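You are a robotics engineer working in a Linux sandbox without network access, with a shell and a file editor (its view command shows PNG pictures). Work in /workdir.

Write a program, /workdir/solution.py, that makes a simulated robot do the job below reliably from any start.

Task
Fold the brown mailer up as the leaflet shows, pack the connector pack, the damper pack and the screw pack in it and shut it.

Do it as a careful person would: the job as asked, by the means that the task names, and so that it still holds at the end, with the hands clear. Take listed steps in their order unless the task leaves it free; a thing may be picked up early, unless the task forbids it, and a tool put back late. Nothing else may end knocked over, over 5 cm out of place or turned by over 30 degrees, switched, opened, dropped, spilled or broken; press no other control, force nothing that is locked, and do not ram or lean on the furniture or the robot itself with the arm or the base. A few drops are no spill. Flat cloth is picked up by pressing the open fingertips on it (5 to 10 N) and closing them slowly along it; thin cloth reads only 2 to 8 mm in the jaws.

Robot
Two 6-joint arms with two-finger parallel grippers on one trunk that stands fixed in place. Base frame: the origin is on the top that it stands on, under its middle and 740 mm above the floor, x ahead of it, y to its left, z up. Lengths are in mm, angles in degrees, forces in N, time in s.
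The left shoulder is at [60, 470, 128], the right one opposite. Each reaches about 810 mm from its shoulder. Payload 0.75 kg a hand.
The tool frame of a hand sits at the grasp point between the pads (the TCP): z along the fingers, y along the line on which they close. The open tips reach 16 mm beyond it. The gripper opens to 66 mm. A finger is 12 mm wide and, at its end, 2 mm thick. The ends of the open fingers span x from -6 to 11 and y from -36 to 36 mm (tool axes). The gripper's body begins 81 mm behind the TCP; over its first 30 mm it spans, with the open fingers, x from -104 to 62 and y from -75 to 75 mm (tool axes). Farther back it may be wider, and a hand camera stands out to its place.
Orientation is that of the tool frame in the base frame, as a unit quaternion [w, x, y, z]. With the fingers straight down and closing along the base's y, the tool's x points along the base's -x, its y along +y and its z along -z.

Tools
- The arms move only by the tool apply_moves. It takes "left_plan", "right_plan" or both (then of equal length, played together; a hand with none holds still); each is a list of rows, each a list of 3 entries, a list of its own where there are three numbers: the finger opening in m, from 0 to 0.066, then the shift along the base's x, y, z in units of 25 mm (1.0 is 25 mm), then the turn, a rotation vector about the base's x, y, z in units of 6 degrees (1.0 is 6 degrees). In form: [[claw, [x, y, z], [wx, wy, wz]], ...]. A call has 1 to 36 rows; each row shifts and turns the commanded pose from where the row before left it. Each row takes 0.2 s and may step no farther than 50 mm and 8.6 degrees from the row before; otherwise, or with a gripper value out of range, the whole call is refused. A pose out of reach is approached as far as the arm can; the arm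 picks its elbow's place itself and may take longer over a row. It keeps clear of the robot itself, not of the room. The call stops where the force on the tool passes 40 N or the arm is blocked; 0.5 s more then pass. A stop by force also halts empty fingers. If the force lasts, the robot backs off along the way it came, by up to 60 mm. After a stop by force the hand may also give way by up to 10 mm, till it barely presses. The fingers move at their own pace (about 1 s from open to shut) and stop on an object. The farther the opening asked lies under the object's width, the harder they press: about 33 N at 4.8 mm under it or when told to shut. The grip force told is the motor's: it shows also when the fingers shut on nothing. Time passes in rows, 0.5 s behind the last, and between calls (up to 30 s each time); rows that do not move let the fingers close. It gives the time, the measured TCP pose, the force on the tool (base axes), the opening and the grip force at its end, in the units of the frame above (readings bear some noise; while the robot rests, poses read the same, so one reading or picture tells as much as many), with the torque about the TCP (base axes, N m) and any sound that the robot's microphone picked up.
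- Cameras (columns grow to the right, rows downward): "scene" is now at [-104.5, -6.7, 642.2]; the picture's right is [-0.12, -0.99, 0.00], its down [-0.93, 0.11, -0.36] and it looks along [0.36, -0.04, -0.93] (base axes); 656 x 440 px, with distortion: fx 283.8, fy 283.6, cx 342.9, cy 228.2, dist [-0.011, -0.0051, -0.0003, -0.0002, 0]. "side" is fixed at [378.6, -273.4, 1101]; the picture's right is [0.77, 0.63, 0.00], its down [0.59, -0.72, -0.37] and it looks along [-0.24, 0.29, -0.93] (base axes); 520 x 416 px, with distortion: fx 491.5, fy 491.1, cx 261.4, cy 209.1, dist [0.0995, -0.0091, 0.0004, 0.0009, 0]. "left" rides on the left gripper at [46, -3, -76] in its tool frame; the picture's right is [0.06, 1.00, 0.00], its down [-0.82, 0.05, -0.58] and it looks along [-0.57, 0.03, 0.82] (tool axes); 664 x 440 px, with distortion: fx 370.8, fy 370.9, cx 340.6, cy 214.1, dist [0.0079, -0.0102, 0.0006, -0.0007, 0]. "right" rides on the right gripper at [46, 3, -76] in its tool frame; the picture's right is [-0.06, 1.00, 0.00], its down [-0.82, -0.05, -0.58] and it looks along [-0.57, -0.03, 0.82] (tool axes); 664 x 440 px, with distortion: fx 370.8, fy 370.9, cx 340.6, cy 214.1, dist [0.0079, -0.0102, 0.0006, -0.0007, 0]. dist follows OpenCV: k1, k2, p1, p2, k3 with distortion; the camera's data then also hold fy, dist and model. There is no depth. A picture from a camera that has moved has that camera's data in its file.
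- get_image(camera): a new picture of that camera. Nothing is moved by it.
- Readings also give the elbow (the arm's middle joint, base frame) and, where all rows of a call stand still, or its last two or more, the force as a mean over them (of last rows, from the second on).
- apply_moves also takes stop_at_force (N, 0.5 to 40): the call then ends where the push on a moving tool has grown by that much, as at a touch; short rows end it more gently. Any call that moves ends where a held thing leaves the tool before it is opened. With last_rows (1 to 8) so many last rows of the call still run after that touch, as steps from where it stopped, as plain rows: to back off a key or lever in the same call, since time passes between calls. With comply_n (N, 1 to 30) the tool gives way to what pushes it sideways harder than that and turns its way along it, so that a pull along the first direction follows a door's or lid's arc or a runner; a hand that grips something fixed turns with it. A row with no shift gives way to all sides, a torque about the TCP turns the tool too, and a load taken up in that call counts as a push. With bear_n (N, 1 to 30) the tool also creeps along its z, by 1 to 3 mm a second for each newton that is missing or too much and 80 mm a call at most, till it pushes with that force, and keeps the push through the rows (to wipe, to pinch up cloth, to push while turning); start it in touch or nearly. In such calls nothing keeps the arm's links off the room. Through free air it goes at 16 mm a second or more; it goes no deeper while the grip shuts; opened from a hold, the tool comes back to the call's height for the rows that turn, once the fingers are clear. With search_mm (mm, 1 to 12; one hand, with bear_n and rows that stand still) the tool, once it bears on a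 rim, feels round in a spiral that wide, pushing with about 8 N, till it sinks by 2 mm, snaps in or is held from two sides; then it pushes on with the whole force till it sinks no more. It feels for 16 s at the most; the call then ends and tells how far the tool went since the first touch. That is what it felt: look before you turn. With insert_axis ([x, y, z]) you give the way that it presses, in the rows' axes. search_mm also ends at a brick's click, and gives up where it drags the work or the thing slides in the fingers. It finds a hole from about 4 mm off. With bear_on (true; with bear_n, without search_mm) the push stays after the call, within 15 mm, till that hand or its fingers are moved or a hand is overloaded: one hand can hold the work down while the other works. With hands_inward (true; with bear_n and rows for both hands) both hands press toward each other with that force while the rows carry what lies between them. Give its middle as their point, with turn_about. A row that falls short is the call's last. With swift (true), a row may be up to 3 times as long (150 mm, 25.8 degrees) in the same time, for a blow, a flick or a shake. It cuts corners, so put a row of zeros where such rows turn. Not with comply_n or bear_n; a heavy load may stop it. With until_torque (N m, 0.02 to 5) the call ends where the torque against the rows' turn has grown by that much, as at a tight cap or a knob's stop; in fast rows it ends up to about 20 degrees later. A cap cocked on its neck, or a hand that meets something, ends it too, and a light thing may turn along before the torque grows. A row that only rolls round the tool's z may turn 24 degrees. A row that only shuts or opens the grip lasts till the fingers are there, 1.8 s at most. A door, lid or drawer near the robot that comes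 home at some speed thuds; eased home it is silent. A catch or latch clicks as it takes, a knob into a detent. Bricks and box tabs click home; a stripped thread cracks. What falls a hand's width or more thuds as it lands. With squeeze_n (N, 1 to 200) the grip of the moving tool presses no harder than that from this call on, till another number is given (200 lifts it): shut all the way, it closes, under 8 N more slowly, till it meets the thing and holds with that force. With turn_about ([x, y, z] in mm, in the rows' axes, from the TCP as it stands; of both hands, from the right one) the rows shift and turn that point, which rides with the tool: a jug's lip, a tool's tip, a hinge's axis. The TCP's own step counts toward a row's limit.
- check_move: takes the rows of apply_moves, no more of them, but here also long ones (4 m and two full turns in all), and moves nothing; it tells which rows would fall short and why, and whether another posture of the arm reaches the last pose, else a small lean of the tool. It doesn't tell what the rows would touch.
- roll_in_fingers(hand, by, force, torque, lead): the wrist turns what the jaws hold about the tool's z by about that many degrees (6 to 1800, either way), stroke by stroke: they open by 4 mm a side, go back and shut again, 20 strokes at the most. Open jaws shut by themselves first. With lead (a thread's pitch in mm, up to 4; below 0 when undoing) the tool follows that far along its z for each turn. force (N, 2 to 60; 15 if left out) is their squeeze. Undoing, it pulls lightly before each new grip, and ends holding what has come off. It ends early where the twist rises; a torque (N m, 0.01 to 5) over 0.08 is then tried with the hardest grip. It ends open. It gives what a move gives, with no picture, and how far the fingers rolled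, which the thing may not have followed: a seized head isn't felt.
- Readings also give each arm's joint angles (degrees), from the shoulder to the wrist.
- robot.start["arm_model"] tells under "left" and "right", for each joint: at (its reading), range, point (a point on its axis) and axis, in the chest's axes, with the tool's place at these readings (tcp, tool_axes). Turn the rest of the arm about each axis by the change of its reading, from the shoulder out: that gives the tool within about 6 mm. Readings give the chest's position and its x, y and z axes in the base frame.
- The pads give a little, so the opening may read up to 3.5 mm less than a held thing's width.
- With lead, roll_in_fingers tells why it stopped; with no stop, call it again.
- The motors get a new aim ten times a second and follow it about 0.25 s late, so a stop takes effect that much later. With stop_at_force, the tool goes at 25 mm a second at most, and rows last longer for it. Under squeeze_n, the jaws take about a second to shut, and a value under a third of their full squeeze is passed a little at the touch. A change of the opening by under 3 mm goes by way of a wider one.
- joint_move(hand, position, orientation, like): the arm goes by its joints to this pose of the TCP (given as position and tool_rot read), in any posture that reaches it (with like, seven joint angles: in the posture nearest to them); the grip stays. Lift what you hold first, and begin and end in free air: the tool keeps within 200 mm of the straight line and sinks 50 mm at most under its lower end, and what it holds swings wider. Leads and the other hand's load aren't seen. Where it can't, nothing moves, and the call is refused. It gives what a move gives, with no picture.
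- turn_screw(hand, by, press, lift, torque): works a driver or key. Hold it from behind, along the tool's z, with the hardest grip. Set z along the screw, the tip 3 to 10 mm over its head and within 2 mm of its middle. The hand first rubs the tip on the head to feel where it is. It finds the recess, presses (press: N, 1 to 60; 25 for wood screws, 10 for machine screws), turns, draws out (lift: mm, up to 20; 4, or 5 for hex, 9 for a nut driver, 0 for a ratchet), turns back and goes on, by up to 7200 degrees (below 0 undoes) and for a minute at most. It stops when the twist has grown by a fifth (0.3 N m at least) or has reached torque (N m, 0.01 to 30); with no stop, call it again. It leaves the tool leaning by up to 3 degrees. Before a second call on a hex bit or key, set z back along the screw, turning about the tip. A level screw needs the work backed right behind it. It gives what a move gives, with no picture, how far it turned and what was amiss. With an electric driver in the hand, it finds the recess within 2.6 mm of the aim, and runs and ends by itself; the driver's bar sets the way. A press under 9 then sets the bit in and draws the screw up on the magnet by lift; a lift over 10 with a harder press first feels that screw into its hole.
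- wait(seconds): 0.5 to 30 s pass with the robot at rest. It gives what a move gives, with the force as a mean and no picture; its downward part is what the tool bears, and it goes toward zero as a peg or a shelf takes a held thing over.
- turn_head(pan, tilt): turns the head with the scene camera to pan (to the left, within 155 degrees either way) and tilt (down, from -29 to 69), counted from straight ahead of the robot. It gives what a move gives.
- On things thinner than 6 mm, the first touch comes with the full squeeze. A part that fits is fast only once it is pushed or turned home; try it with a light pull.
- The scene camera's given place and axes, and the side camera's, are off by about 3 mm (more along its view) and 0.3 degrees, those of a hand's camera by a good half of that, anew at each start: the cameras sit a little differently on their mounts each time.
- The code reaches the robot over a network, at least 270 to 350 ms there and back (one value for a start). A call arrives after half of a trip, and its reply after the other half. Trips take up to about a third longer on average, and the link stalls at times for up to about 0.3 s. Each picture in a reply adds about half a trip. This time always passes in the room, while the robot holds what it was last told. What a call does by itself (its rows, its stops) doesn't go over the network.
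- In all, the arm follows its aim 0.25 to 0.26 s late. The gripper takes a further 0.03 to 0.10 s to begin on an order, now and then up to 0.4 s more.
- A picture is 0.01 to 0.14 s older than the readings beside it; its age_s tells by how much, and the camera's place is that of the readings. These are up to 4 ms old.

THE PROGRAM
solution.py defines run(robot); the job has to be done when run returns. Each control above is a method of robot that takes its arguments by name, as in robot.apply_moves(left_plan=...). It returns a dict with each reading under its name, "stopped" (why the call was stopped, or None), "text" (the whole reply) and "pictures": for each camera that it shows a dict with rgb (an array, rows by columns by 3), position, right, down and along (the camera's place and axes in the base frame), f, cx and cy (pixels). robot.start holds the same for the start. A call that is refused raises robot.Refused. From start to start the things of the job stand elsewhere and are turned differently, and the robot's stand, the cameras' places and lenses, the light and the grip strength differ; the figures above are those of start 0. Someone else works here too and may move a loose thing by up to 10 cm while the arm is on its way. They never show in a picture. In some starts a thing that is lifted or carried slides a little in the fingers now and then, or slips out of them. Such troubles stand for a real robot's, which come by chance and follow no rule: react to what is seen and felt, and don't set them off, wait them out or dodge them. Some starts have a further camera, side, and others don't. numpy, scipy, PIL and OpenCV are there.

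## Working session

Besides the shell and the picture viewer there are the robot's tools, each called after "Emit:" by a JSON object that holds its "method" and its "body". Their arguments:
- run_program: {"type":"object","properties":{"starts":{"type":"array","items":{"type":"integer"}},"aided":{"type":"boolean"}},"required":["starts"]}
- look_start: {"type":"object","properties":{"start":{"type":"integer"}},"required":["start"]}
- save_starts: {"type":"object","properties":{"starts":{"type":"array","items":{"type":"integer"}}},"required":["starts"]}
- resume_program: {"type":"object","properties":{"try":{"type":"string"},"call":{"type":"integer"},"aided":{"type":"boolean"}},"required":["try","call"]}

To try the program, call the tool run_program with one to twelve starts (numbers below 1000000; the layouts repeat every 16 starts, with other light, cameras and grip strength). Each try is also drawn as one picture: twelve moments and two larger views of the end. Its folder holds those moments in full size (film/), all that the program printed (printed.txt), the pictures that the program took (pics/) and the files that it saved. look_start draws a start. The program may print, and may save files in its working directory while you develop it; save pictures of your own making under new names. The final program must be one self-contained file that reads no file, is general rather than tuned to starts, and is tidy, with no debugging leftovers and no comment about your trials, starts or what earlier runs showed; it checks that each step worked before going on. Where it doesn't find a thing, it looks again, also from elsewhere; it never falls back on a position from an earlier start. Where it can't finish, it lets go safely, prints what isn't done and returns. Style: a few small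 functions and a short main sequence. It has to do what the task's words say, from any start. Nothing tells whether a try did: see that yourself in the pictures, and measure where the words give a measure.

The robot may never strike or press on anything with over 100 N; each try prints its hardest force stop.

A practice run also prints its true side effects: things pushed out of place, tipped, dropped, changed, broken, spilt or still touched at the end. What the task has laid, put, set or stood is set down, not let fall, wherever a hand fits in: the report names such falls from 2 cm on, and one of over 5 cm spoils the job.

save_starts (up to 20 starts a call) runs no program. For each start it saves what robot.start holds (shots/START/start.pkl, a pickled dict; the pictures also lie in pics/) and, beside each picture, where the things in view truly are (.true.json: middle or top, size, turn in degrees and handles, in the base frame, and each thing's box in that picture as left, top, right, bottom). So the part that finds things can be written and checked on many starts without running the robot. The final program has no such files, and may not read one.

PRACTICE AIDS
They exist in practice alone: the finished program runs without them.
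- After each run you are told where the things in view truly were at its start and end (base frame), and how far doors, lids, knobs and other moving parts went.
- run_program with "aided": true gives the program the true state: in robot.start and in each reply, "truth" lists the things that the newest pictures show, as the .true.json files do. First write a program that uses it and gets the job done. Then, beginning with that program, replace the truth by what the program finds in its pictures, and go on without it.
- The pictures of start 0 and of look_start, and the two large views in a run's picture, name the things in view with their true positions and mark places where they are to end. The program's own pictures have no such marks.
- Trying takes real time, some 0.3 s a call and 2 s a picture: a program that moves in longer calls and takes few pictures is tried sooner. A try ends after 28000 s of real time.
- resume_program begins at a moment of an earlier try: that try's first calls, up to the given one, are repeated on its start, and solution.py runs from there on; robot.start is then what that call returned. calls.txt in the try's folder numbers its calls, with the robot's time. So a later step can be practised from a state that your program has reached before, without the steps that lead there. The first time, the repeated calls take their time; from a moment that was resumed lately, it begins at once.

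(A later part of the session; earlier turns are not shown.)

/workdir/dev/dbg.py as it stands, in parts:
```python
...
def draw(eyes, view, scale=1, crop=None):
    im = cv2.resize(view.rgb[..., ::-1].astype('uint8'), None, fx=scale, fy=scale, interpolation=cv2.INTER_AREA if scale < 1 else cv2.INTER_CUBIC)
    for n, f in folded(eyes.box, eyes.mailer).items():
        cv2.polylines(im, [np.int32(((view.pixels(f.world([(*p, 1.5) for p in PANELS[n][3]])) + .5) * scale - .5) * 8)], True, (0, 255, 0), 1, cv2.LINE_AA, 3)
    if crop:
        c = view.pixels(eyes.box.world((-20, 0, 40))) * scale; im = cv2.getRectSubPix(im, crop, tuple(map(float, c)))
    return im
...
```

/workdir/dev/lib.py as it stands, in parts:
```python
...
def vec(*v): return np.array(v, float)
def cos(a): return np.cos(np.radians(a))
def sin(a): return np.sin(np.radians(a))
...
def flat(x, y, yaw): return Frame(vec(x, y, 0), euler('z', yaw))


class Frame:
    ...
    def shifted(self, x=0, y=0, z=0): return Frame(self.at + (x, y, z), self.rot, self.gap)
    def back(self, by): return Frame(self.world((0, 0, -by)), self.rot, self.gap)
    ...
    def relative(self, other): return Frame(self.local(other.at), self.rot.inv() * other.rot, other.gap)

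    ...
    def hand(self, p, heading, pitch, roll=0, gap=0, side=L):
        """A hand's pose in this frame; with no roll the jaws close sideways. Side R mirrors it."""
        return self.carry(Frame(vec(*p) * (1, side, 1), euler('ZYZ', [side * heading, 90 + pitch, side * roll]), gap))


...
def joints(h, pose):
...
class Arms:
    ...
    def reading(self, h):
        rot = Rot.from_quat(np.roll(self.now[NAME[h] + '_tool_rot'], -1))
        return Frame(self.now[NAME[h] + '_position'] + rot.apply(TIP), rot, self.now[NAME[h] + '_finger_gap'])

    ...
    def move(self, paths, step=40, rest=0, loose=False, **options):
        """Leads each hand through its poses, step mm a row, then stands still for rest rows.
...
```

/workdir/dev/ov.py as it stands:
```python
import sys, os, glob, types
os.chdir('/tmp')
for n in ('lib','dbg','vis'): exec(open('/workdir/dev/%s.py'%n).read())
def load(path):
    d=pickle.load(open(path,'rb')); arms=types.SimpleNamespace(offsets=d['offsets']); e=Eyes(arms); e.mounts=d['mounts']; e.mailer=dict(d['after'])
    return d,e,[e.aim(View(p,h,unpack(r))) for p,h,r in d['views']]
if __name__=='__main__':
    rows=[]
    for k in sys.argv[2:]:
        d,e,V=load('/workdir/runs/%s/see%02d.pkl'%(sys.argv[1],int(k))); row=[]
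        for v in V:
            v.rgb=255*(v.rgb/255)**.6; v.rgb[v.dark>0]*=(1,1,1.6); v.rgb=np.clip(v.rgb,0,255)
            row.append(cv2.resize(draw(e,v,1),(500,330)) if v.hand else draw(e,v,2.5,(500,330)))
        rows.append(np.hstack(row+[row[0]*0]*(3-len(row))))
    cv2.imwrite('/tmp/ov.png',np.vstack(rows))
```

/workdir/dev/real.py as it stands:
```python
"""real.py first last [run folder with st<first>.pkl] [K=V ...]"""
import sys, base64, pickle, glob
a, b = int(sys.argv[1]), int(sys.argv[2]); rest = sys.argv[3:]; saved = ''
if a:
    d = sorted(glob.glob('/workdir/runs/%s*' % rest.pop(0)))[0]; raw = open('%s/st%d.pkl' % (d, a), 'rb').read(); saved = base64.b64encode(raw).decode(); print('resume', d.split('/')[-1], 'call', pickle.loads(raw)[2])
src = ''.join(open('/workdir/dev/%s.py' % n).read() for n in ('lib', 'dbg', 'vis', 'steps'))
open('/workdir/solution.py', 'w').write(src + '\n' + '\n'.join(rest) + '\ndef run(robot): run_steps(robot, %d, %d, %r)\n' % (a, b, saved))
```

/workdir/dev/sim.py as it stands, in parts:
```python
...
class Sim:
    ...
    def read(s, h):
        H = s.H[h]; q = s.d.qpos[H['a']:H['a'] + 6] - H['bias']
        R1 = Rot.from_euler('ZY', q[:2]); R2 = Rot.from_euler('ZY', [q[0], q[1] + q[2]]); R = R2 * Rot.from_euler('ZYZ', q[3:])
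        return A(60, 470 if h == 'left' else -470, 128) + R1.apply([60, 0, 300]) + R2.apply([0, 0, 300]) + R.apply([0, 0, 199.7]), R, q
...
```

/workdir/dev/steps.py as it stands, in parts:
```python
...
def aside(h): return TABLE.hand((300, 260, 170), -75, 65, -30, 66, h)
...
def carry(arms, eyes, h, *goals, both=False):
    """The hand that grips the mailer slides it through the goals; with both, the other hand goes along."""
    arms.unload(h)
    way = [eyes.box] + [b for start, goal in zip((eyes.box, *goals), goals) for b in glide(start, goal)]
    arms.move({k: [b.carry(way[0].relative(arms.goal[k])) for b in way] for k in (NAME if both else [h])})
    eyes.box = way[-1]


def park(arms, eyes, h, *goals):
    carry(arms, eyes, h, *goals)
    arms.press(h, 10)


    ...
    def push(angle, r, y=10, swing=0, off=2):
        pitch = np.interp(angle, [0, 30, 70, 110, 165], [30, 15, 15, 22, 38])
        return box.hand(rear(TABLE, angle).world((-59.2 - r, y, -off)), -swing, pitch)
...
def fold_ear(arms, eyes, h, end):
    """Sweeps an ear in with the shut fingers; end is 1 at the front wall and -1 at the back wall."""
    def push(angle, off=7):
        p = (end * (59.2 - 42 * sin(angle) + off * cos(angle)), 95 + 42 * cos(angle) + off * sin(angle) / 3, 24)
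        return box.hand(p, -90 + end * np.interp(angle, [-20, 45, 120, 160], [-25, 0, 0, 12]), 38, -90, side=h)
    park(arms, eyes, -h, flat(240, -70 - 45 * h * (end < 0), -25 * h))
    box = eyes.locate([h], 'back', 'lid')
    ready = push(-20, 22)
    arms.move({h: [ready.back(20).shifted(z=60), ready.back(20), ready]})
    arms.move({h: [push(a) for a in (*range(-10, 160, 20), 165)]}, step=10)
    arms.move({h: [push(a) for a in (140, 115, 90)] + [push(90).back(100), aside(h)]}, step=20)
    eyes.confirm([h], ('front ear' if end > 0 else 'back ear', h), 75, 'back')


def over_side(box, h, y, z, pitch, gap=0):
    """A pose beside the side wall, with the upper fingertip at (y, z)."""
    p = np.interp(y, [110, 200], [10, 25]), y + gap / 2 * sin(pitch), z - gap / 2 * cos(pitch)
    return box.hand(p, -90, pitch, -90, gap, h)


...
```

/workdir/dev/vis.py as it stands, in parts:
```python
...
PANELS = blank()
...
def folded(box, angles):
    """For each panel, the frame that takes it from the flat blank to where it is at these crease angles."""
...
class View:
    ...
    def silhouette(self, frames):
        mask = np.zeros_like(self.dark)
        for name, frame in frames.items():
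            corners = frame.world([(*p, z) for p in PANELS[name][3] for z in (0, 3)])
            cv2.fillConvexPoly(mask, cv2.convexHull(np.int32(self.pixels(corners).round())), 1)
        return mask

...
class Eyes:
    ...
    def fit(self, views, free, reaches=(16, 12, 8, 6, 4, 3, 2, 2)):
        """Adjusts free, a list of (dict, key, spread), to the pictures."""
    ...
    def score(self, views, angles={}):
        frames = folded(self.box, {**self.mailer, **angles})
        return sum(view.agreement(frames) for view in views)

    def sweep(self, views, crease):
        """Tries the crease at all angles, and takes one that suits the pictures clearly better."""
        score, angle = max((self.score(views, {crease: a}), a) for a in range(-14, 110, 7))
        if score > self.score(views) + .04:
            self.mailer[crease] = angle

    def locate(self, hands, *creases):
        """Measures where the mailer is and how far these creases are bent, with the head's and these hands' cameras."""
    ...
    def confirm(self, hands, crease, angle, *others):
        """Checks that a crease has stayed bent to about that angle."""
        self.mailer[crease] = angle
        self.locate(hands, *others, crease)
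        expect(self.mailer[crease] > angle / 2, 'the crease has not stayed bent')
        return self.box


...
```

```bash
cd /workdir/dev; cat > ear2.py <<'E'
import sys; sys.argv=sys.argv[:1]
exec(open('/workdir/dev/ov.py').read().split("if __name")[0])
from multiprocessing import Pool
def job(run):
    res=[]; fs=sorted(glob.glob(run+'/see*.pkl')); prev=None
    for f in fs:
        d=pickle.load(open(f,'rb'))
        c=d['creases'][-1] if d['creases'] else None
        if isinstance(c,tuple) and 'ear' in c[0] and prev:
            d0,e,V=load(prev); e.mailer[c]=75
            e.fit(V,[(e.mailer, 'place', vec(10, 10, 3))] + [(e.mailer, k, 15) for k in ('back',c)])
            s,a=max((e.score(V,{c:a}),a) for a in range(-14,110,7))
            res.append((c,round(e.mailer[c]+0),a,s-e.score(V)))
        prev=f
    return res
runs=[r for r in sorted(glob.glob('/workdir/runs/*')) if r.split('/')[-1][:3] in('059',)]
with Pool(2) as p: R_=sum(p.map(job,runs),[])
for c in [('front ear',1),('back ear',1),('front ear',-1),('back ear',-1)]:
    print(c,*['%d>%d %.2f;'%r[1:] for r in R_ if r[0]==c])
E
python ear2.py; sed -n 1,40p sim.py | cut -c1-200; cat loc.py | head -30; cat l.sh
```

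```text
('front ear', 1) 74>0 0.23; 76>0 0.20; 77>0 0.17; 76>0 0.17; 74>0 0.19; 76>0 0.24; 76>0 0.20; 75>0 0.16; 74>0 0.20; 75>0 0.18; 76>0 0.17; 76>0 0.25;
('back ear', 1) 75>-7 0.20; 75>-7 0.14; 75>-7 0.14; 75>-7 0.17; 75>0 0.20; 75>-7 0.16; 75>-7 0.19; 75>-7 0.14; 75>0 0.22; 75>-7 0.15; 75>0 0.22; 75>0 0.18;
('front ear', -1) 75>-7 0.20; 75>7 0.27; 75>0 0.27; 75>0 0.22; 75>0 0.38; 75>0 0.33; 75>0 0.23; 75>0 0.33; 75>0 0.27; 75>0 0.35; 75>0 0.33;
('back ear', -1) 75>-7 0.00; 75>-7 0.00; 75>-7 0.00; 75>-7 0.01; 75>-14 0.00; 75>-7 0.01; 75>-7 0.00; 75>-7 0.01; 75>-7 0.01; 75>-7 0.01; 75>-7 0.00;
"""Own rough model of the robot and the mailer, for planning."""
import numpy as np, mujoco, cv2, time
from scipy.spatial.transform import Rotation as Rot
from scipy.spatial import ConvexHull
np.set_printoptions(precision=1, suppress=True, linewidth=200)
A = lambda *v: np.array(v, float)
S = lambda v: ' '.join('%.6g' % x for x in np.ravel(v))
def rect(x0, x1, y0, y1): return [(x0, y0), (x1, y0), (x1, y1), (x0, y1)]
def panels():
    P = {'base': (None, (0, 0), None, 0, rect(-59.2, 59.2, -98.2, 98.2)),
         'front wall': ('base', (59.2, 0), (0, -1, 0), 190, rect(59.2, 121.5, -95, 95)),
         'back wall': ('base', (-59.2, 0), (0, 1, 0), 190, rect(-122, -59.2, -95, 95)),
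         'lid': ('back wall', (-122, 0), (0, 1, 0), 174, rect(-235, -122, -87, 87)),
         'tuck flap': ('lid', (-235, 0), (0, 1, 0), 162, [(-235, -81), (-235, 81), (-272, 81), (-285, 75), (-291, 62), (-291, -62), (-285, -75), (-272, -81)])}
    for n, s in (('left', -1), ('right', 1)):
        M = lambda pts: [(x, y * s) for x, y in pts]
        ear = [(63, 98), (119, 98), (118, 124), (104, 149), (63, 149)]
        P[n + ' front ear'] = ('front wall', (90, 95 * s), (s, 0, 0), 58, M(ear))
        P[n + ' back ear'] = ('back wall', (-90, 95 * s), (s, 0, 0), 58, M([(-x, y) for x, y in ear]))
        P[n + ' outer wall'] = ('base', (0, 98.2 * s), (s, 0, 0), 118, M(rect(-60, 60, 98.2, 161.4)))
        P[n + ' wall top'] = (n + ' outer wall', (0, 161.4 * s), (s, 0, 0), 112, M(rect(-56, 56, 161.4, 168.2)))
        P[n + ' inner wall'] = (n + ' wall top', (0, 168.2 * s), (s, 0, 0), 112, M([(-56, 168.2), (56, 168.2), (53, 228.5), (-53, 228.5)]))
        P[n + ' lid wing'] = ('lid', (-180, 87 * s), (s, 0, 0), 104, M([(-125, 87), (-126, 97), (-135, 113), (-172, 140), (-210, 140), (-229, 87)]))
    return P
def boxv(x0, x1, y0, y1, z0, z1): return np.array([(x, y, z) for x in (x0, x1) for y in (y0, y1) for z in (z0, z1)], float)
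FINGER = np.array([(x, y, 16) for x in (-2, 10) for y in (0, 1.8)] + [(x, y, 0) for x in (-6, 13) for y in (0.2, 7)] + [(x, y, -39) for x in (-20, 27) for y in (4, 25)] + [(x, y, z) for x in (-24, 30)
HAND = {'rail': boxv(-20, 26, -75, 75, -105, -78), 'lump': boxv(-104, -20, -26, 26, -135, -82), 'cam': boxv(26, 62, -20, 20, -104, -72), 'motor': boxv(-25, 25, -35, 35, -205, -105)}
PACKS = {'screw pack': ((60, 40, 20), (.85, .7, .1)), 'connector pack': ((70, 52, 32), (.1, .4, .15)), 'damper pack': ((90, 28, 22), (.1, .2, .5))}
def ik(h, p, R, q0=None):
    w = p - R.apply([0, 0, 199.7]) - A(60, 470 if h == 'left' else -470, 128)
    az = np.arctan2(w[1], w[0]); r = np.hypot(w[0], w[1]); d = np.linalg.norm(w)
    if d > 605: return None, 'far'
    up = np.arctan2(r, w[2]) - np.arccos((305.9**2 + d * d - 300**2) / (2 * 305.9 * d))
    el = np.pi - np.arccos((305.9**2 + 300**2 - d * d) / (2 * 305.9 * 300))
    a, b, c = (Rot.from_euler('ZY', [az, up + el]).inv() * R).as_euler('ZYZ')
    wr = lambda x: (x + np.pi) % (2 * np.pi) - np.pi
    o = np.arctan2(60, 300); best = None
    for v in (A(a, b, c), A(wr(a + np.pi), -b, wr(c + np.pi))):
        if q0 is not None: v = q0[3:] + wr(v - q0[3:])
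        q = np.r_[az, up - o, el + o, v]
"""loc.py first last [key=value...]: run steps locally; the state before each step is cached"""
import sys, os, pickle, copy, traceback; os.chdir('/workdir/dev'); sys.path.insert(0, '.')
from sim import Sim
exec(''.join(open(n + '.py').read() for n in ('lib', 'dbg', 'vis', 'steps')))
log = print
Arms.settle = lambda s: None
class Eyes(Eyes):
    edge = 335
    def locate(s, *a, **k): B = true_box(); s.mailer = dict(true_angles(), place=vec(*B.at[:2], B.yaw)); return B
    def look(s, h=None, pan=0): pass
def find_pack(view, name, *a): t = TT[name[0] + 'p']; return flat(*t['centre'][:2], t['yaw'] % 180 - 180).shifted(z=12)
a, b = int(sys.argv[1]), int(sys.argv[2]); kw = eval('dict(%s)' % ','.join(sys.argv[3:])); cols = kw.pop('cols', 3)
if 'n' in kw: kw = dict(pickle.load(open('layouts.pkl', 'rb'))[kw.pop('n')], **kw)
if a <= 1 or kw: sim = Sim(**kw); arms = Arms(sim)
else: arms = pickle.load(open('/tmp/st%d.pkl' % a, 'rb')); sim = arms.robot; sim.film = []
tr(arms.now); eyes = Eyes(arms); eyes.edge = sim.edge; eyes.locate()
try:
    for i in range(max(a, 1), min(b + 1, len(JOB))):
        print('==', i, JOB[i][0], state(True)); HIST.append(('step', i)); JOB[i][1](arms, eyes, *JOB[i][2:]); pickle.dump(arms, open('/tmp/st%d.pkl' % (i + 1), 'wb'))
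except Trouble as e: print('TROUBLE', e); sim.snap('trouble'); sim.snap('trouble', az=-100, el=50)
pickle.dump(HIST, open('/tmp/hist.pkl', 'wb')); print('== end', state(True))
if sim.film: sim.save('/workdir/m0.png', cols)
#!/bin/bash
python3 /workdir/dev/loc.py "$@" | cut -c1-200 | grep -vE '^   !! HIT ((back wall/foot|pole/tuck flap|pole/lid) [0-5]\.[0-9],? ?)+$'
```

```bash
cd /workdir/dev; cat > peek.py <<'E'
import sys; args=sys.argv[1:]; sys.argv=sys.argv[:1]
exec(open('/workdir/dev/ov.py').read().split("if __name")[0]); exec(open('/workdir/dev/steps.py').read())
rows=[]
for expr in args:
  row=[]
  for k,end in ((12,1),(14,-1),(18,1),(20,-1)):
    d,e,V=load('/workdir/runs/067_start60/see%02d.pkl'%k); c=d['creases'][-1]; h=c[1]; v=V[1]; box=e.box
    pose=eval(expr); v.camera=pose.carry(v.reading.relative(v.told)); e.mailer[c]=0
    fr=folded(box,e.mailer); a=v.silhouette({c:fr[c]}); b=v.silhouette({k:f for k,f in fr.items() if k!=c})
    v.rgb=np.dstack([a*255,b*120,v.dark*200]); row.append(cv2.resize(draw(e,v),(300,200)))
    print(c,joints(h,pose),((a>0)&(b==0)&(v.dark==0)).sum())
  rows.append(np.hstack(row))
print(joints(L,aside(L)))
cv2.imwrite('/tmp/ov.png',np.vstack(rows))
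E
python peek.py "box.hand((17*end,176,86),-90,38,-90,66,h)" "box.hand((0,190,120),-90,55,-90,66,h)" "box.hand((0,190,140),-120,45,-60,66,h)" "box.hand((0,200,120),-90,45,-30,66,h)"
```

```text
Traceback (most recent call last):
  File "/workdir/dev/peek.py", line 8, in <module>
    pose=eval(expr); v.camera=pose.carry(v.reading.relative(v.told)); e.mailer[c]=0
  File "<string>", line 1, in <module>
  File "<string>", line 54, in hand
numpy._core._exceptions._UFuncNoLoopError: ufunc 'multiply' did not contain a loop with signature matching types (dtype('float64'), dtype('<U21')) -> None
```

View /tmp/ov.png

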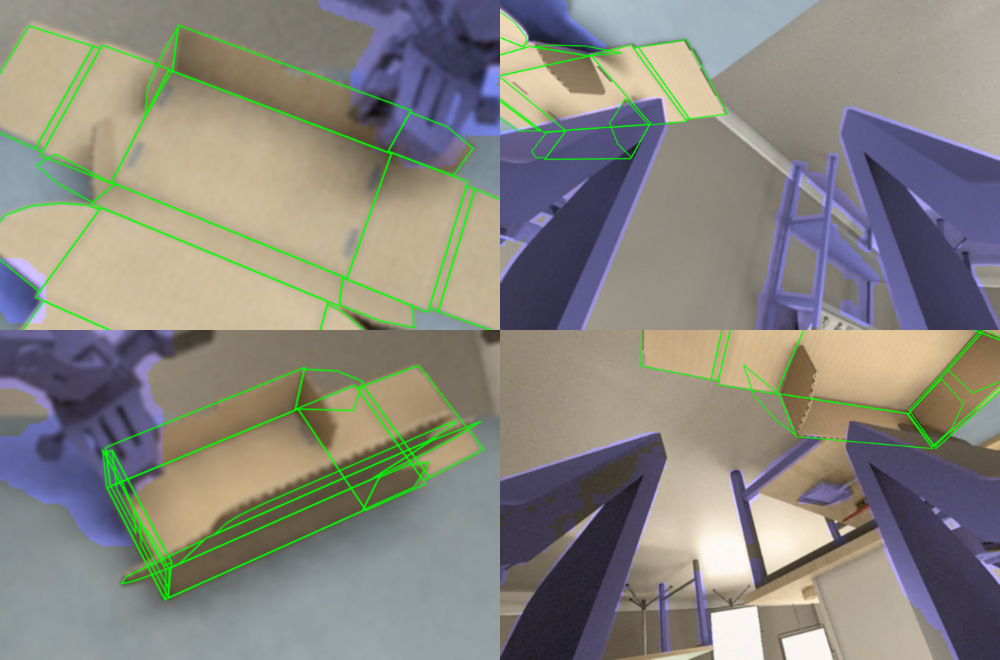

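```bash
cd /workdir/dev; grep -E 'see.*[LR][fb]e' ../runs/067_start60/log.txt | cut -c1-10; sed -i 's/for k,end in ((12,1),(14,-1),(18,1),(20,-1)):/for k,end in zip([int(x) for x in re.findall(r"see (\\d+) .*[LR][fb]e",open("\/workdir\/runs\/067_start60\/log.txt").read())],(1,-1,1,-1)):/' peek.py; python peek.py "box.hand((17*end,176,86),-90,38,-90,66,h)" "box.hand((0,190,120),-90,55,-90,66,h)" "box.hand((0,190,140),-120,45,-60,66,h)" "box.hand((0,200,120),-90,45,-30,66,h)"
```

```text
  see 13 [
  see 15 [
  see 19 [
  see 21 [
('front ear', 1) [-33.8  23.5  98.8 -59.3  65.3  22.7] 5828
('back ear', 1) [-40.6  19.7 105.1 -63.4  57.7  21.3] 0
('front ear', -1) [ 15.2  12.6 116.5  54.2  73.4 -37. ] 4241
('back ear', -1) [ 22.    9.6 120.9  57.9  68.3 -35.2] 0
('front ear', 1) [-38.5  15.2  95.4 -37.7  66.2   2.3] 3971
('back ear', 1) [-44.1  17.4  91.9 -37.3  62.9  -4.6] 0
('front ear', -1) [ 20.1   1.1 114.6  37.   71.8 -19. ] 2704
('back ear', -1) [ 27.3   4.3 110.6  38.   68.5 -12.9] 0
('front ear', 1) [-36.   28.8  74.3 -41.8  94.4  53.4] 953
('back ear', 1) [-40.6  30.9  70.7 -43.4  91.2  47.8] 327
('front ear', -1) [ 20.2  14.2  97.4  35.9  96.5 -69.6] 952
('back ear', -1) [ 26.2  17.4  92.6  38.5  94.4 -64.2] 1590
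('front ear', 1) [-33.6  15.3  99.7 -49.3  67.5  73.4] 4010
('back ear', 1) [-39.5  16.7  97.5 -50.2  62.6  67.8] 0
('front ear', -1) [ 14.    3.5 116.2  45.6  76.4 -88.7] 3781
('back ear', -1) [ 21.4   5.8 113.1  47.9  72.2 -83.5] 410
[-29.6 -19.  121.4 -20.1  61.1  22.6]
```

View /tmp/ov.png

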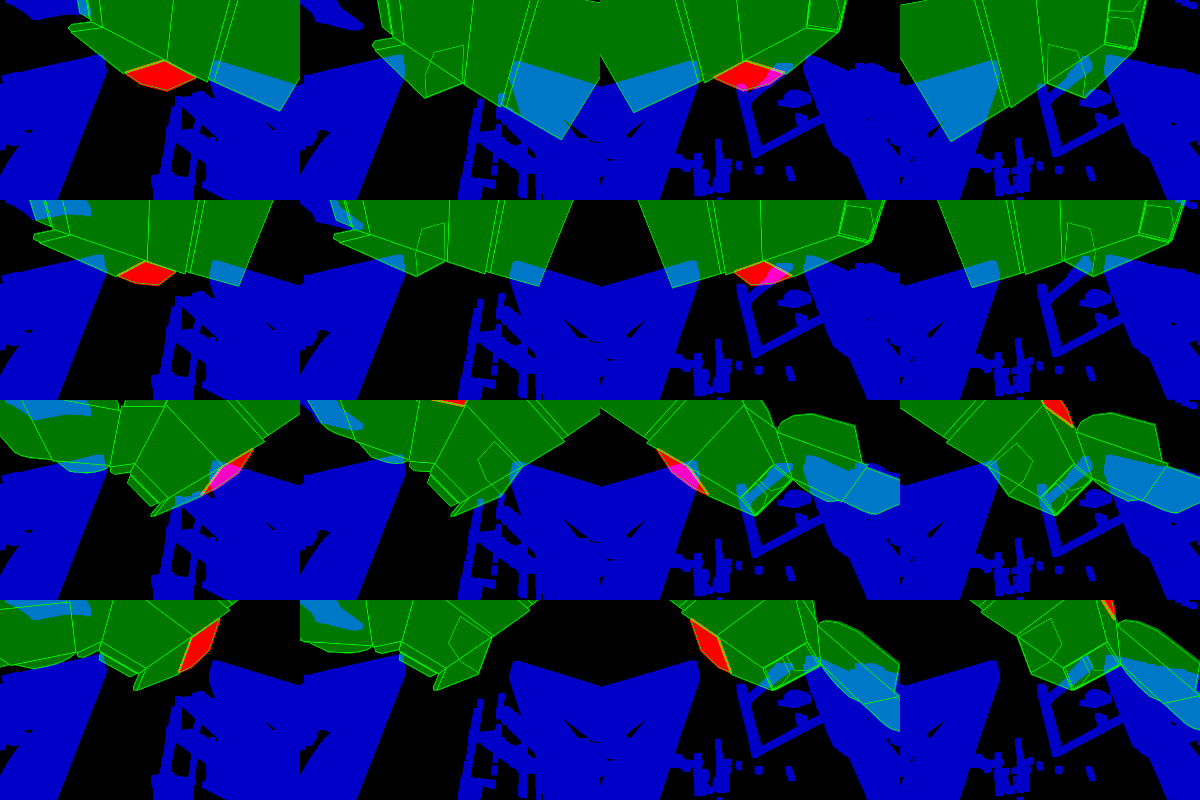

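```bash
cd /workdir/dev; python peek.py "box.hand((40,190,100),-135,75,-20,66,h)" "box.hand((30,170,110),-90,75,45,66,h)" "box.hand((40,170,120),-110,85,30,66,h)" "box.hand((17*end,176,120),-90,80,-45*end,66,h)"
```

```text
('front ear', 1) [-46.3  33.4  63.5 -13.6  89.5  95.6] 94
('back ear', 1) [-50.3  38.3  54.9 -14.2  91.7  89.2] 3162
('front ear', -1) [  33.2   13.6   95.1   12.2   80.6 -109.6] 98
('back ear', -1) [  38.4   18.5   87.7   12.9   81.9 -104.2] 2148
('front ear', 1) [-48.8  23.2  78.6 -14.5  72.9 115.9] 848
('back ear', 1) [-53.2  27.7  71.3 -13.6  74.1 109. ] 5206
('front ear', -1) [  34.8    4.2  106.    16.    67.9 -130.8] 824
('back ear', -1) [  40.5    9.3   99.3   15.6   68.1 -124.7] 2378
('front ear', 1) [-52.1  29.1  65.8  -5.   84.6 114.4] 96
('back ear', 1) [-56.   35.2  55.4  -4.9  88.4 108.4] 6231
('front ear', -1) [  40.     7.6   98.3    5.2   74.6 -126.3] 127
('back ear', -1) [  44.9   13.3   90.4    5.1   76.4 -121.1] 2985
('front ear', 1) [-50.6  22.3  77.3  -9.4  76.4  22.4] 3630
('back ear', 1) [-57.4  20.3  80.4  -8.7  74.  103.8] 6882
('front ear', -1) [ 37.    2.5 105.4  10.4  70.3 -36.2] 2834
('back ear', -1) [  44.6    1.1  107.1   10.1   68.7 -118.7] 2032
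[-29.6 -19.  121.4 -20.1  61.1  22.6]
```

View /tmp/ov.png

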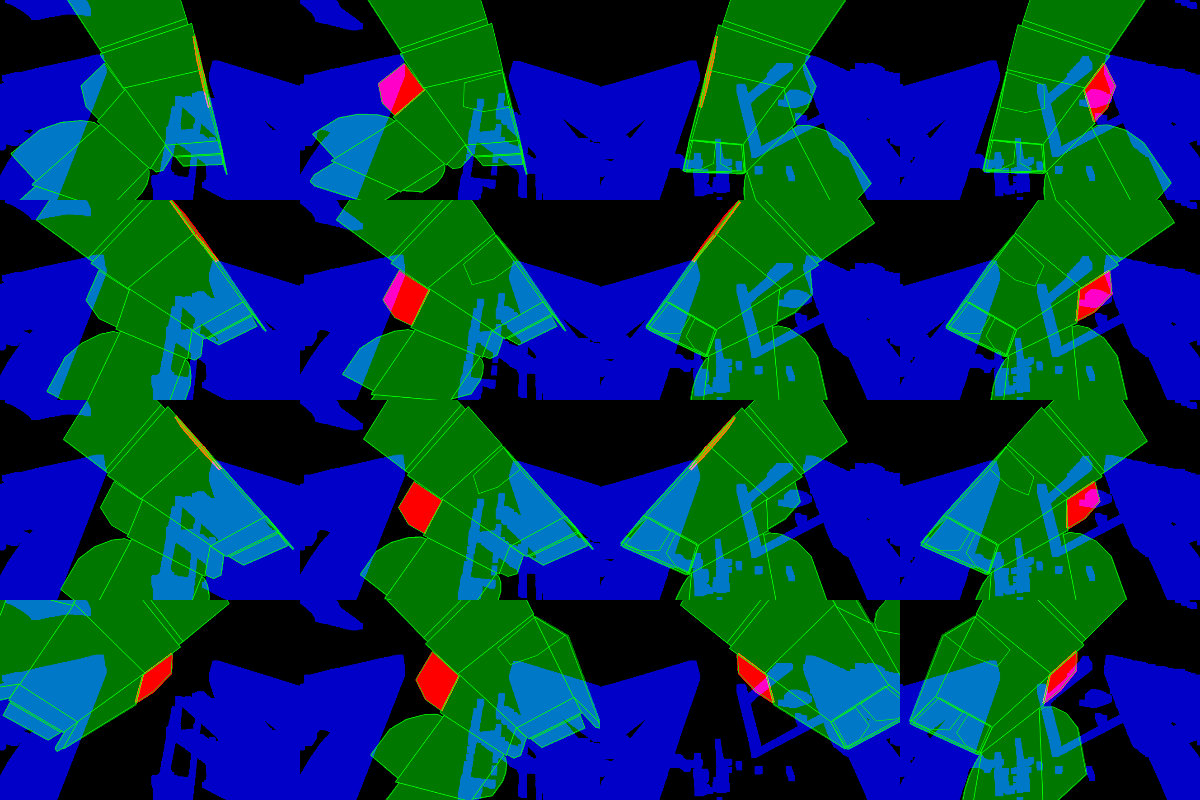

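```bash
cd /workdir/dev; cp vis.py vis3.py; python - <<'E'
s=open('steps.py').read()
a=s.index("    def push(angle, off=7):"); b=s.index("def over_side")
s=s[:a]+'''    def push(angle, off=7):
        inward, y = 42 * sin(angle) - off * cos(angle), 95 + 42 * cos(angle) + off * sin(angle) / 3
        p = end * (59.2 + 12 * cos(wall) - inward * sin(wall)), y, max(24, 12 + inward * cos(wall))
        return box.hand(p, -90 + end * np.interp(angle, [-20, 45, 120, 160], [-25, 0, 0, 12]), 38, -90, side=h)
    park(arms, eyes, -h, flat(240, -70 - 45 * h * (end < 0), -25 * h))
    box = eyes.locate([h], 'back', 'lid')
    wall = eyes.mailer['front' if end > 0 else 'back']
    ready = push(-20, 22)
    arms.move({h: [ready.back(20).shifted(z=60), ready.back(20), ready]})
    arms.move({h: [push(a) for a in np.linspace(-10, 122 + wall / 2, 10)]}, step=10)
    arms.move({h: [push(a) for a in (140, 115, 90)] + [push(90).back(100)]}, step=20)
    arms.move({h: box.hand((15 - 20 * end, 175, 120), -100, 82, -40 * end, 66, h)}, rest=1)
    eyes.confirm([h], ('front ear' if end > 0 else 'back ear', h), 75, 'back')
    arms.move({h: aside(h)})


'''+s[b:]
open('steps.py','w').write(s)
v=open('vis.py').read()
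v=v.replace("self.score(views) + .04","self.score(views) + .11")
open('vis.py','w').write(v)
E
python peek.py "box.hand((15 - 20 * end, 175, 120), -100, 82, -40 * end, 66, h)"; python real.py 3 4 059_start58 "SNAP=None"
```

```text
('front ear', 1) [-52.6  19.9  80.8  -7.9  77.2  35.1] 3202
('back ear', 1) [-54.7  31.7  61.7  -7.5  83.8 110.2] 6136
('front ear', -1) [ 39.2  -0.2 108.5   8.4  71.3 -48.3] 3469
('back ear', -1) [  43.    11.3   93.5    8.2   74.2 -124. ] 3072
[-29.6 -19.  121.4 -20.1  61.1  22.6]
resume 059_start58 call 78
```

```bash
cd /workdir/dev; sed -i 's/122 + wall \/ 2/120 + wall \/ 2/' steps.py; python real.py 3 4 059_start58 "SNAP=None"; ls ../runs/048_start31/st*
```

```text
resume 059_start58 call 78
../runs/048_start31/st1.pkl
../runs/048_start31/st2.pkl
../runs/048_start31/st3.pkl
```

Emit:
{"method": "resume_program", "body": {"try": "059_start58", "call": 78, "aided": true}}

```text
start 58: the program ran to its end; ended at 387 s after 129 calls; force stops 0; side effects: none; picture: runs/068_start58/film.png
truly, at the start (base frame, mm): brown mailer middle [165.0, -93.0, 2.0], turned 55.0 degrees; connector pack middle [158.0, 262.0, 28.0], turned 86.0 degrees; brown mailer inside top [162.0, -91.0, 3.0], turned 55.0 degrees; damper pack middle [236.0, 257.0, 23.0], turned 91.0 degrees; screw pack middle [79.0, 267.0, 22.0], turned 81.0 degrees; brown mailer right front ear middle [308.0, -45.0, 2.0], turned to -0.0 degrees (shut 90.0, open 0.0); brown mailer right outer wall middle [240.0, 13.0, 2.0], turned to -0.0 degrees (shut 90.0, open 0.0); brown mailer right wall top middle [260.0, 42.0, 2.0], turned to 0.0 degrees (shut 90.0, open 0.0); brown mailer right inner wall middle [279.0, 70.0, 2.0], turned to 0.0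 degrees (shut 90.0, open 0.0); brown mailer right back ear middle [162.0, 57.0, 2.0], turned to 0.0 degrees (shut 90.0, open 0.0); brown mailer front wall middle [239.0, -145.0, 2.0], turned to 0.0 degrees (shut 90.0, open 0.0); brown mailer back wall middle [91.0, -41.0, 2.0], turned to -0.0 degrees (shut 90.0, open 0.0); brown mailer right lid wing middle [81.0, 100.0, 2.0], turned to 0.0 degrees (shut 90.0, open 0.0); brown mailer lid middle [18.0, 9.0, 2.0], turned to -0.0 degrees (shut 90.0, open 0.0); brown mailer left front ear middle [169.0, -244.0, 2.0], turned to -0.0 degrees (shut 90.0, open 0.0); brown mailer left outer wall middle [91.0, -200.0, 2.0], turned to -0.0 degrees (shut 90.0, open 0.0)
truly, at the end (base frame, mm): brown mailer middle [209.0, -24.0, 2.0], turned 126.0 degrees; connector pack middle [158.0, 262.0, 28.0], turned 86.0 degrees; brown mailer inside top [206.0, -26.0, 3.0], turned 126.0 degrees; damper pack middle [236.0, 257.0, 23.0], turned 91.0 degrees; screw pack middle [79.0, 267.0, 22.0], turned 81.0 degrees; brown mailer left lid wing middle [212.0, -158.0, 121.0], turned to 0.7 degrees (shut 90.0, open 0.0); brown mailer left wall top middle [265.0, -101.0, 64.0], turned to 93.5 degrees (shut 90.0, open 0.0); brown mailer left back ear middle [238.0, -121.0, 33.0], turned to 89.5 degrees (shut 90.0, open 0.0); brown mailer left outer wall middle [267.0, -103.0, 33.0], turned to 89.6 degrees (shut 90.0, open 0.0); brown mailer left inner wall middle [263.0, -98.0, 33.0], turned to 85.9 degrees (shut 90.0, open 0.0); parts board middle [155.0, 262.0, 6.0], turned 87.0 degrees; brown mailer left front ear middle [293.0, -81.0, 33.0], turned to 89.5 degrees (shut 90.0, open 0.0); brown mailer tuck flap middle [128.0, -83.0, 202.0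], turned to 0.2 degrees (shut 90.0, open 0.0); brown mailer lid middle [147.0, -69.0, 120.0], turned to -13.7 degrees (shut 90.0, open 0.0); brown mailer right front ear middle [181.0, 73.0, 33.0], turned to 89.5 degrees (shut 90.0, open 0.0); brown mailer right wall top middle [153.0, 53.0, 64.0], turned to 93.3 degrees (shut 90.0, open 0.0)
truly, parts that move: brown mailer right front ear turns from 90 (shut) to 0 (open) degrees: -0 at the start, -0.4 to 163.3 on the way, 89.5 at the end; brown mailer right outer wall turns from 90 (shut) to 0 (open) degrees: -0 at the start, -0.5 to 90.5 on the way, 89.6 at the end; brown mailer right wall top turns from 90 (shut) to 0 (open) degrees: 0 at the start, 0 to 98.7 on the way, 93.3 at the end; brown mailer right inner wall turns from 90 (shut) to 0 (open) degrees: 0 at the start, 0 to 104.8 on the way, 86.1 at the end; brown mailer right back ear turns from 90 (shut) to 0 (open) degrees: 0 at the start, -0.4 to 138.9 on the way, 89.5 at the end; brown mailer front wall turns from 90 (shut) to 0 (open) degrees: 0 at the start, 0 to 98 on the way, 87.1 at the end; brown mailer back wall turns from 90 (shut) to 0 (open) degrees: -0 at the start, -0.2 to 134.4 on the way, 87.9 at the end; brown mailer right lid wing turns from 90 (shut) to 0 (open) degrees: 0 at the start, -2 to 0.2 on the way, -1.2 at the end
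```

```bash
cd /workdir/dev; grep -E 'see|e=|!!|short|RETRY' ../runs/068_start58/log.txt | cut -c1-150 | head -50; python ov.py 068_start58 4 10
```

```text
  see 0 [ 297.5 -149.4  -93. ] err [ 3.5  3.6 -0. ] fw 65(66) bw 62(62) Low -3(-0) Liw 3(0) q 0.94 0.63 0.71
  see 1 [242.1 -67.9 -25.5] err [ 2.1  2.1 -0.5] bw 57(59) lid -12(-14) q 0.91 0.75
170 l(41 59 22) e(0 2 -2) r1 F(-3 2 -1) g0 | Lfe=163 box=241,-69,2/-26/0
172 l(16 178 82) e(0 1 -4) r1 F(3 -1 -1) g0 | Lfe=84
  see 2 [243.3 -67.3 -26. ] err [ 2.3  1.7 -0. ] bw 58(59) Lfe 90(84) q 0.93 0.83
  see 3 [ 237.  -116.3  -24.7] err [ 2.   1.7 -0.7] bw 58(59) lid -13(-14) q 0.93 0.63
193 l(-36 66 30) e(4 3 3) r0 F(-3 2 1) g0 | Lbe=139 bw=64
196 l(-27 179 92) e(0 0 -4) r1 F(3 -1 -2) g0 | Lbe=71 bw=60
  see 4 [ 236.3 -115.4  -24.3] err [ 1.3  2.6 -0.3] bw 59(60) Lbe 75(71) q 0.93 0.77
  see 5 [283.8 -60.9 -24.3] err [ 1.8  2.1 -0.3] bw 57(59) lid -12(-14) q 0.93 0.76
221 l(13 97 103) e(2 3 -4) r1 F(0 0 -1) g0 | Lbe=89 Lfe=89 Liw=6 Low=89 Lwt=7 bw=57
  short -0.2
   !! heard: click, click
== 4 fold the right side call 148 Lbe=90 Lfe=90 Liw=86 Low=90 Lwt=93 bw=88 fw=87 lid=-13 box=242,-21,2/10/0
  see 6 [244.9 -17.9  10. ] err [2.9 3.1 0. ] fw 91(87) bw 88(88) Row -1(1) Riw 4(-0) q 0.95 0.82 0.27
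  see 7 [242.4 -73.1  25. ] err [2.4 1.9 0. ] bw 88(88) lid -14(-13) q 0.93 0.68
300 r(43 -58 22) e(-2 -3 -2) r1 F(1 -2 -1) g0 | Rfe=165
303 r(20 -175 84) e(-1 0 -1) r0 F(1 0 -2) g0 | Rfe=85
  see 8 [241.8 -72.5  25.2] err [1.8 2.5 0.2] bw 89(88) Rfe 93(85) q 0.92 0.84
  see 9 [240.1 -25.   25.7] err [ 2.1  1.  -0.3] bw 89(88) lid -16(-14) q 0.92 0.26
324 r(-38 -57 25) e(2 -2 1) r1 F(-2 -1 1) g0 | Rbe=159
326 r(-17 -177 85) e(0 -1 -1) r0 F(0 0 -1) g0 | Rbe=82
  see 10 [239.4 -24.5  25.4] err [ 1.4  1.5 -0.6] bw 88(88) Rbe 79(82) q 0.89 0.82
  see 11 [283.4 -59.6  24.2] err [ 2.4  2.4 -0.8] bw 90(88) lid -20(-14) q 0.89 0.62
351 r(13 -93 105) e(-1 -3 -1) r1 F(0 -2 -2) g0 | Rbe=90 Rfe=90 Riw=6 Row=90 Rwt=7 box=281,-62,2/24/0
   !! stopped in row 3 (right hand): the held thing left the tool; the commanded pose is now the measured one
   !! heard: click, click
== end call 207 Lbe=90 Lfe=90 Liw=86 Low=90 Lwt=93 Rbe=90 Rfe=90 Riw=86 Row=90 Rwt=94 bw=88 fw=87 lid=-14 box=209,-24,2/36/0
```

View /tmp/ov.png

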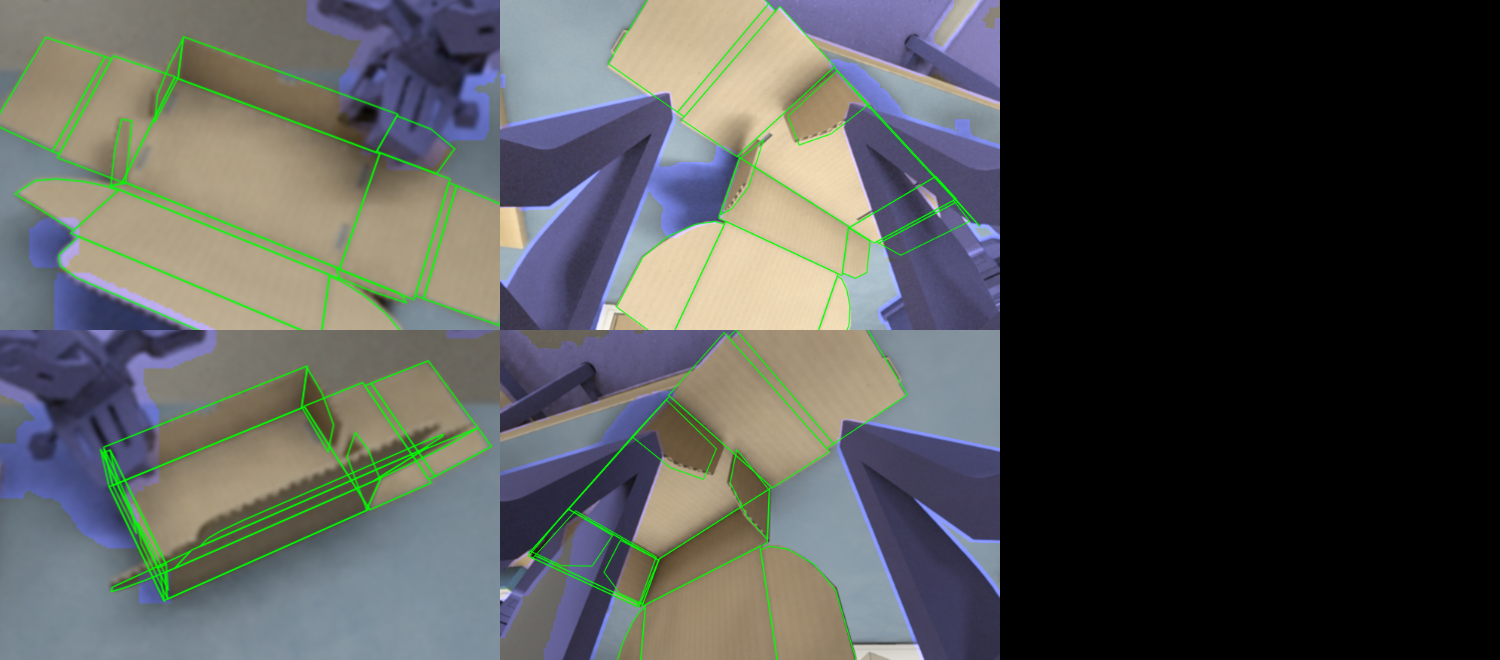

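```bash
cd /workdir/dev; grep -l 'tf=4[0-9] box' ../runs/*/log.txt | head -20; grep -E 'see.*lid [0-9]+\((7|8|9)[0-9]\) tf [0-9-]+\(([0-6][0-9]|[0-9])\)' ../runs/*/log.txt | cut -c1-170; cat > neg.py <<'E'
import sys; args=sys.argv[1:]; sys.argv=sys.argv[:1]
exec(open('/workdir/dev/ov.py').read().split("if __name")[0])
from multiprocessing import Pool
def relocate(f,creases,change):
    d,e,V=load(f); e.mailer=dict(d['before'],place=d['after']['place']); e.mailer.update(change)
    free=[(e.mailer, 'place', vec(10, 10, 3))] + [(e.mailer, k, 15) for k in creases]
    e.fit(V,free); g=[]
    for c in creases:
        g.append(round(max(e.score(V,{c:a}) for a in range(-14,110,7))-e.score(V),2)); e.sweep(V,c)
    e.fit(V,free,(6,4,3,2))
    return ' '.join('%.0f(%.0f)g%.2f'%(e.mailer[c],d['true'][c],x) for c,x in zip(creases,g))+' q%.2f'%e.score(V[:1])
def job(run):
    out={}
    for f in sorted(glob.glob(run+'/see*.pkl')):
        d=pickle.load(open(f,'rb')); c=d['creases']
        if c==('front',) and 'front' not in out: out['front']=relocate(prev,c,{'front':50})
        if c==('back',): out['back']=relocate(prev,c,{'back':65,'lid':-14})
        if c==('tuck',): out['tuck']=relocate(f,('lid','tuck'),{'tuck':57})
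        if c==('lid','tuck') and 'lid' not in out: out['lid']=relocate(f,c,dict.fromkeys(PANELS,90))
        prev=f
    return out
if __name__=='__main__':
  if args:
    for f in args: print(f,relocate('/workdir/runs/'+f,('lid','tuck'),dict.fromkeys(PANELS,90)))
  else:
    with Pool(2) as p: R_=p.map(job,sorted(glob.glob('/workdir/runs/067*')))
    for k in ('front','back','tuck','lid'): print(k,' | '.join(r[k] for r in R_ if k in r))
E
python neg.py
```

```text
../runs/037_start15/log.txt
../runs/038_start10/log.txt
../runs/038_start2/log.txt
front 1(0)g0.41 q0.95 | 2(0)g0.36 q0.92 | 2(0)g0.29 q0.90 | 3(0)g0.22 q0.88 | 1(0)g0.22 q0.96 | 68(0)g0.12 q0.91 | 2(0)g0.47 q0.95 | 4(0)g-0.07 q0.91 | 2(0)g0.43 q0.91 | 59(0)g0.03 q0.89 | 68(0)g0.11 q0.93 | 43(0)g0.10 q0.73
back 10(-0)g0.58 q0.92 | 10(0)g0.61 q0.93 | 10(0)g0.48 q0.94 | 10(-0)g0.51 q0.88 | 9(0)g0.49 q0.95 | 10(-0)g0.55 q0.92 | 10(-0)g0.60 q0.93 | 10(0)g0.66 q0.94 | 10(-0)g0.59 q0.91 | 10(0)g0.52 q0.89 | 10(0)g0.54 q0.94 | 10(0)g0.51 q0.91
tuck -14(-13)g-0.02 55(0)g0.06 q0.89 | -15(-14)g-0.02 57(0)g0.06 q0.87 | -12(-12)g-0.02 57(0)g0.06 q0.86 | -14(-12)g-0.00 55(0)g0.05 q0.86 | -17(-14)g-0.05 57(0)g0.06 q0.87 | -13(-11)g-0.01 3(0)g0.22 q0.87 | -14(-14)g0.00 57(0)g0.03 q0.85 | -13(-13)g-0.01 57(0)g0.06 q0.85 | -12(-12)g-0.02 57(0)g0.07 q0.86 | -15(-13)g-0.01 57(0)g0.05 q0.87
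lid 84(-9)g0.04 97(57)g0.05 q0.84 | 83(-12)g0.03 106(60)g0.00 q0.86 | 82(-11)g0.06 96(59)g0.00 q0.83 | 83(-11)g0.06 97(58)g0.00 q0.84 | 83(-11)g0.02 102(56)g0.00 q0.87 | 84(-8)g0.04 102(57)g0.05 q0.82 | 84(-12)g0.03 97(55)g0.04 q0.85 | 83(-12)g0.04 100(60)g0.03 q0.84 | 82(-11)g0.05 98(58)g0.00 q0.84 | 82(-12)g0.00 101(59)g0.00 q0.84
```

```bash
cd /workdir/dev; grep -E 'see (2[3-9]|3.)' ../runs/067_start60/log.txt | cut -c1-150; python ov.py 067_start60 27 28 30
```

```text
  see 3 [175.9 -61.1 -23.6] err [ 1.9 -0.1 -0.6] q 0.91 0.79 0.69
  see 23 [211.8 -20.1  36.6] err [1.8 0.9 0.6] q 0.93 0.74
  see 24 [214.7 -21.6  35.5] err [1.7 0.4 0.5] q 0.95 0.73
  see 25 [214.8 -21.5  35.5] err [1.8 0.5 0.5] q 0.95 0.72
  see 26 [212.8 -15.5  37.2] err [1.8 0.5 0.2] q 0.93 0.00 0.74
  see 27 [263.4 -10.3  24.3] err [2.4 0.7 0.3] tf -6(0) q 0.91 0.84
  see 28 [124.9 -17.3   1.9] err [ 1.9  0.7 -0.1] lid -11(-11) tf 48(58) q 0.90 0.90 0.73
  see 29 [124.9 -17.2   1.9] err [ 1.9  0.8 -0.1] lid -11(-11) tf 47(58) q 0.91 0.89 0.71
  see 30 [119.3 -16.3  -1. ] err [ 3.3 -0.3  0. ] lid 85(94) tf 85(85) q 0.95 0.89 0.69
```

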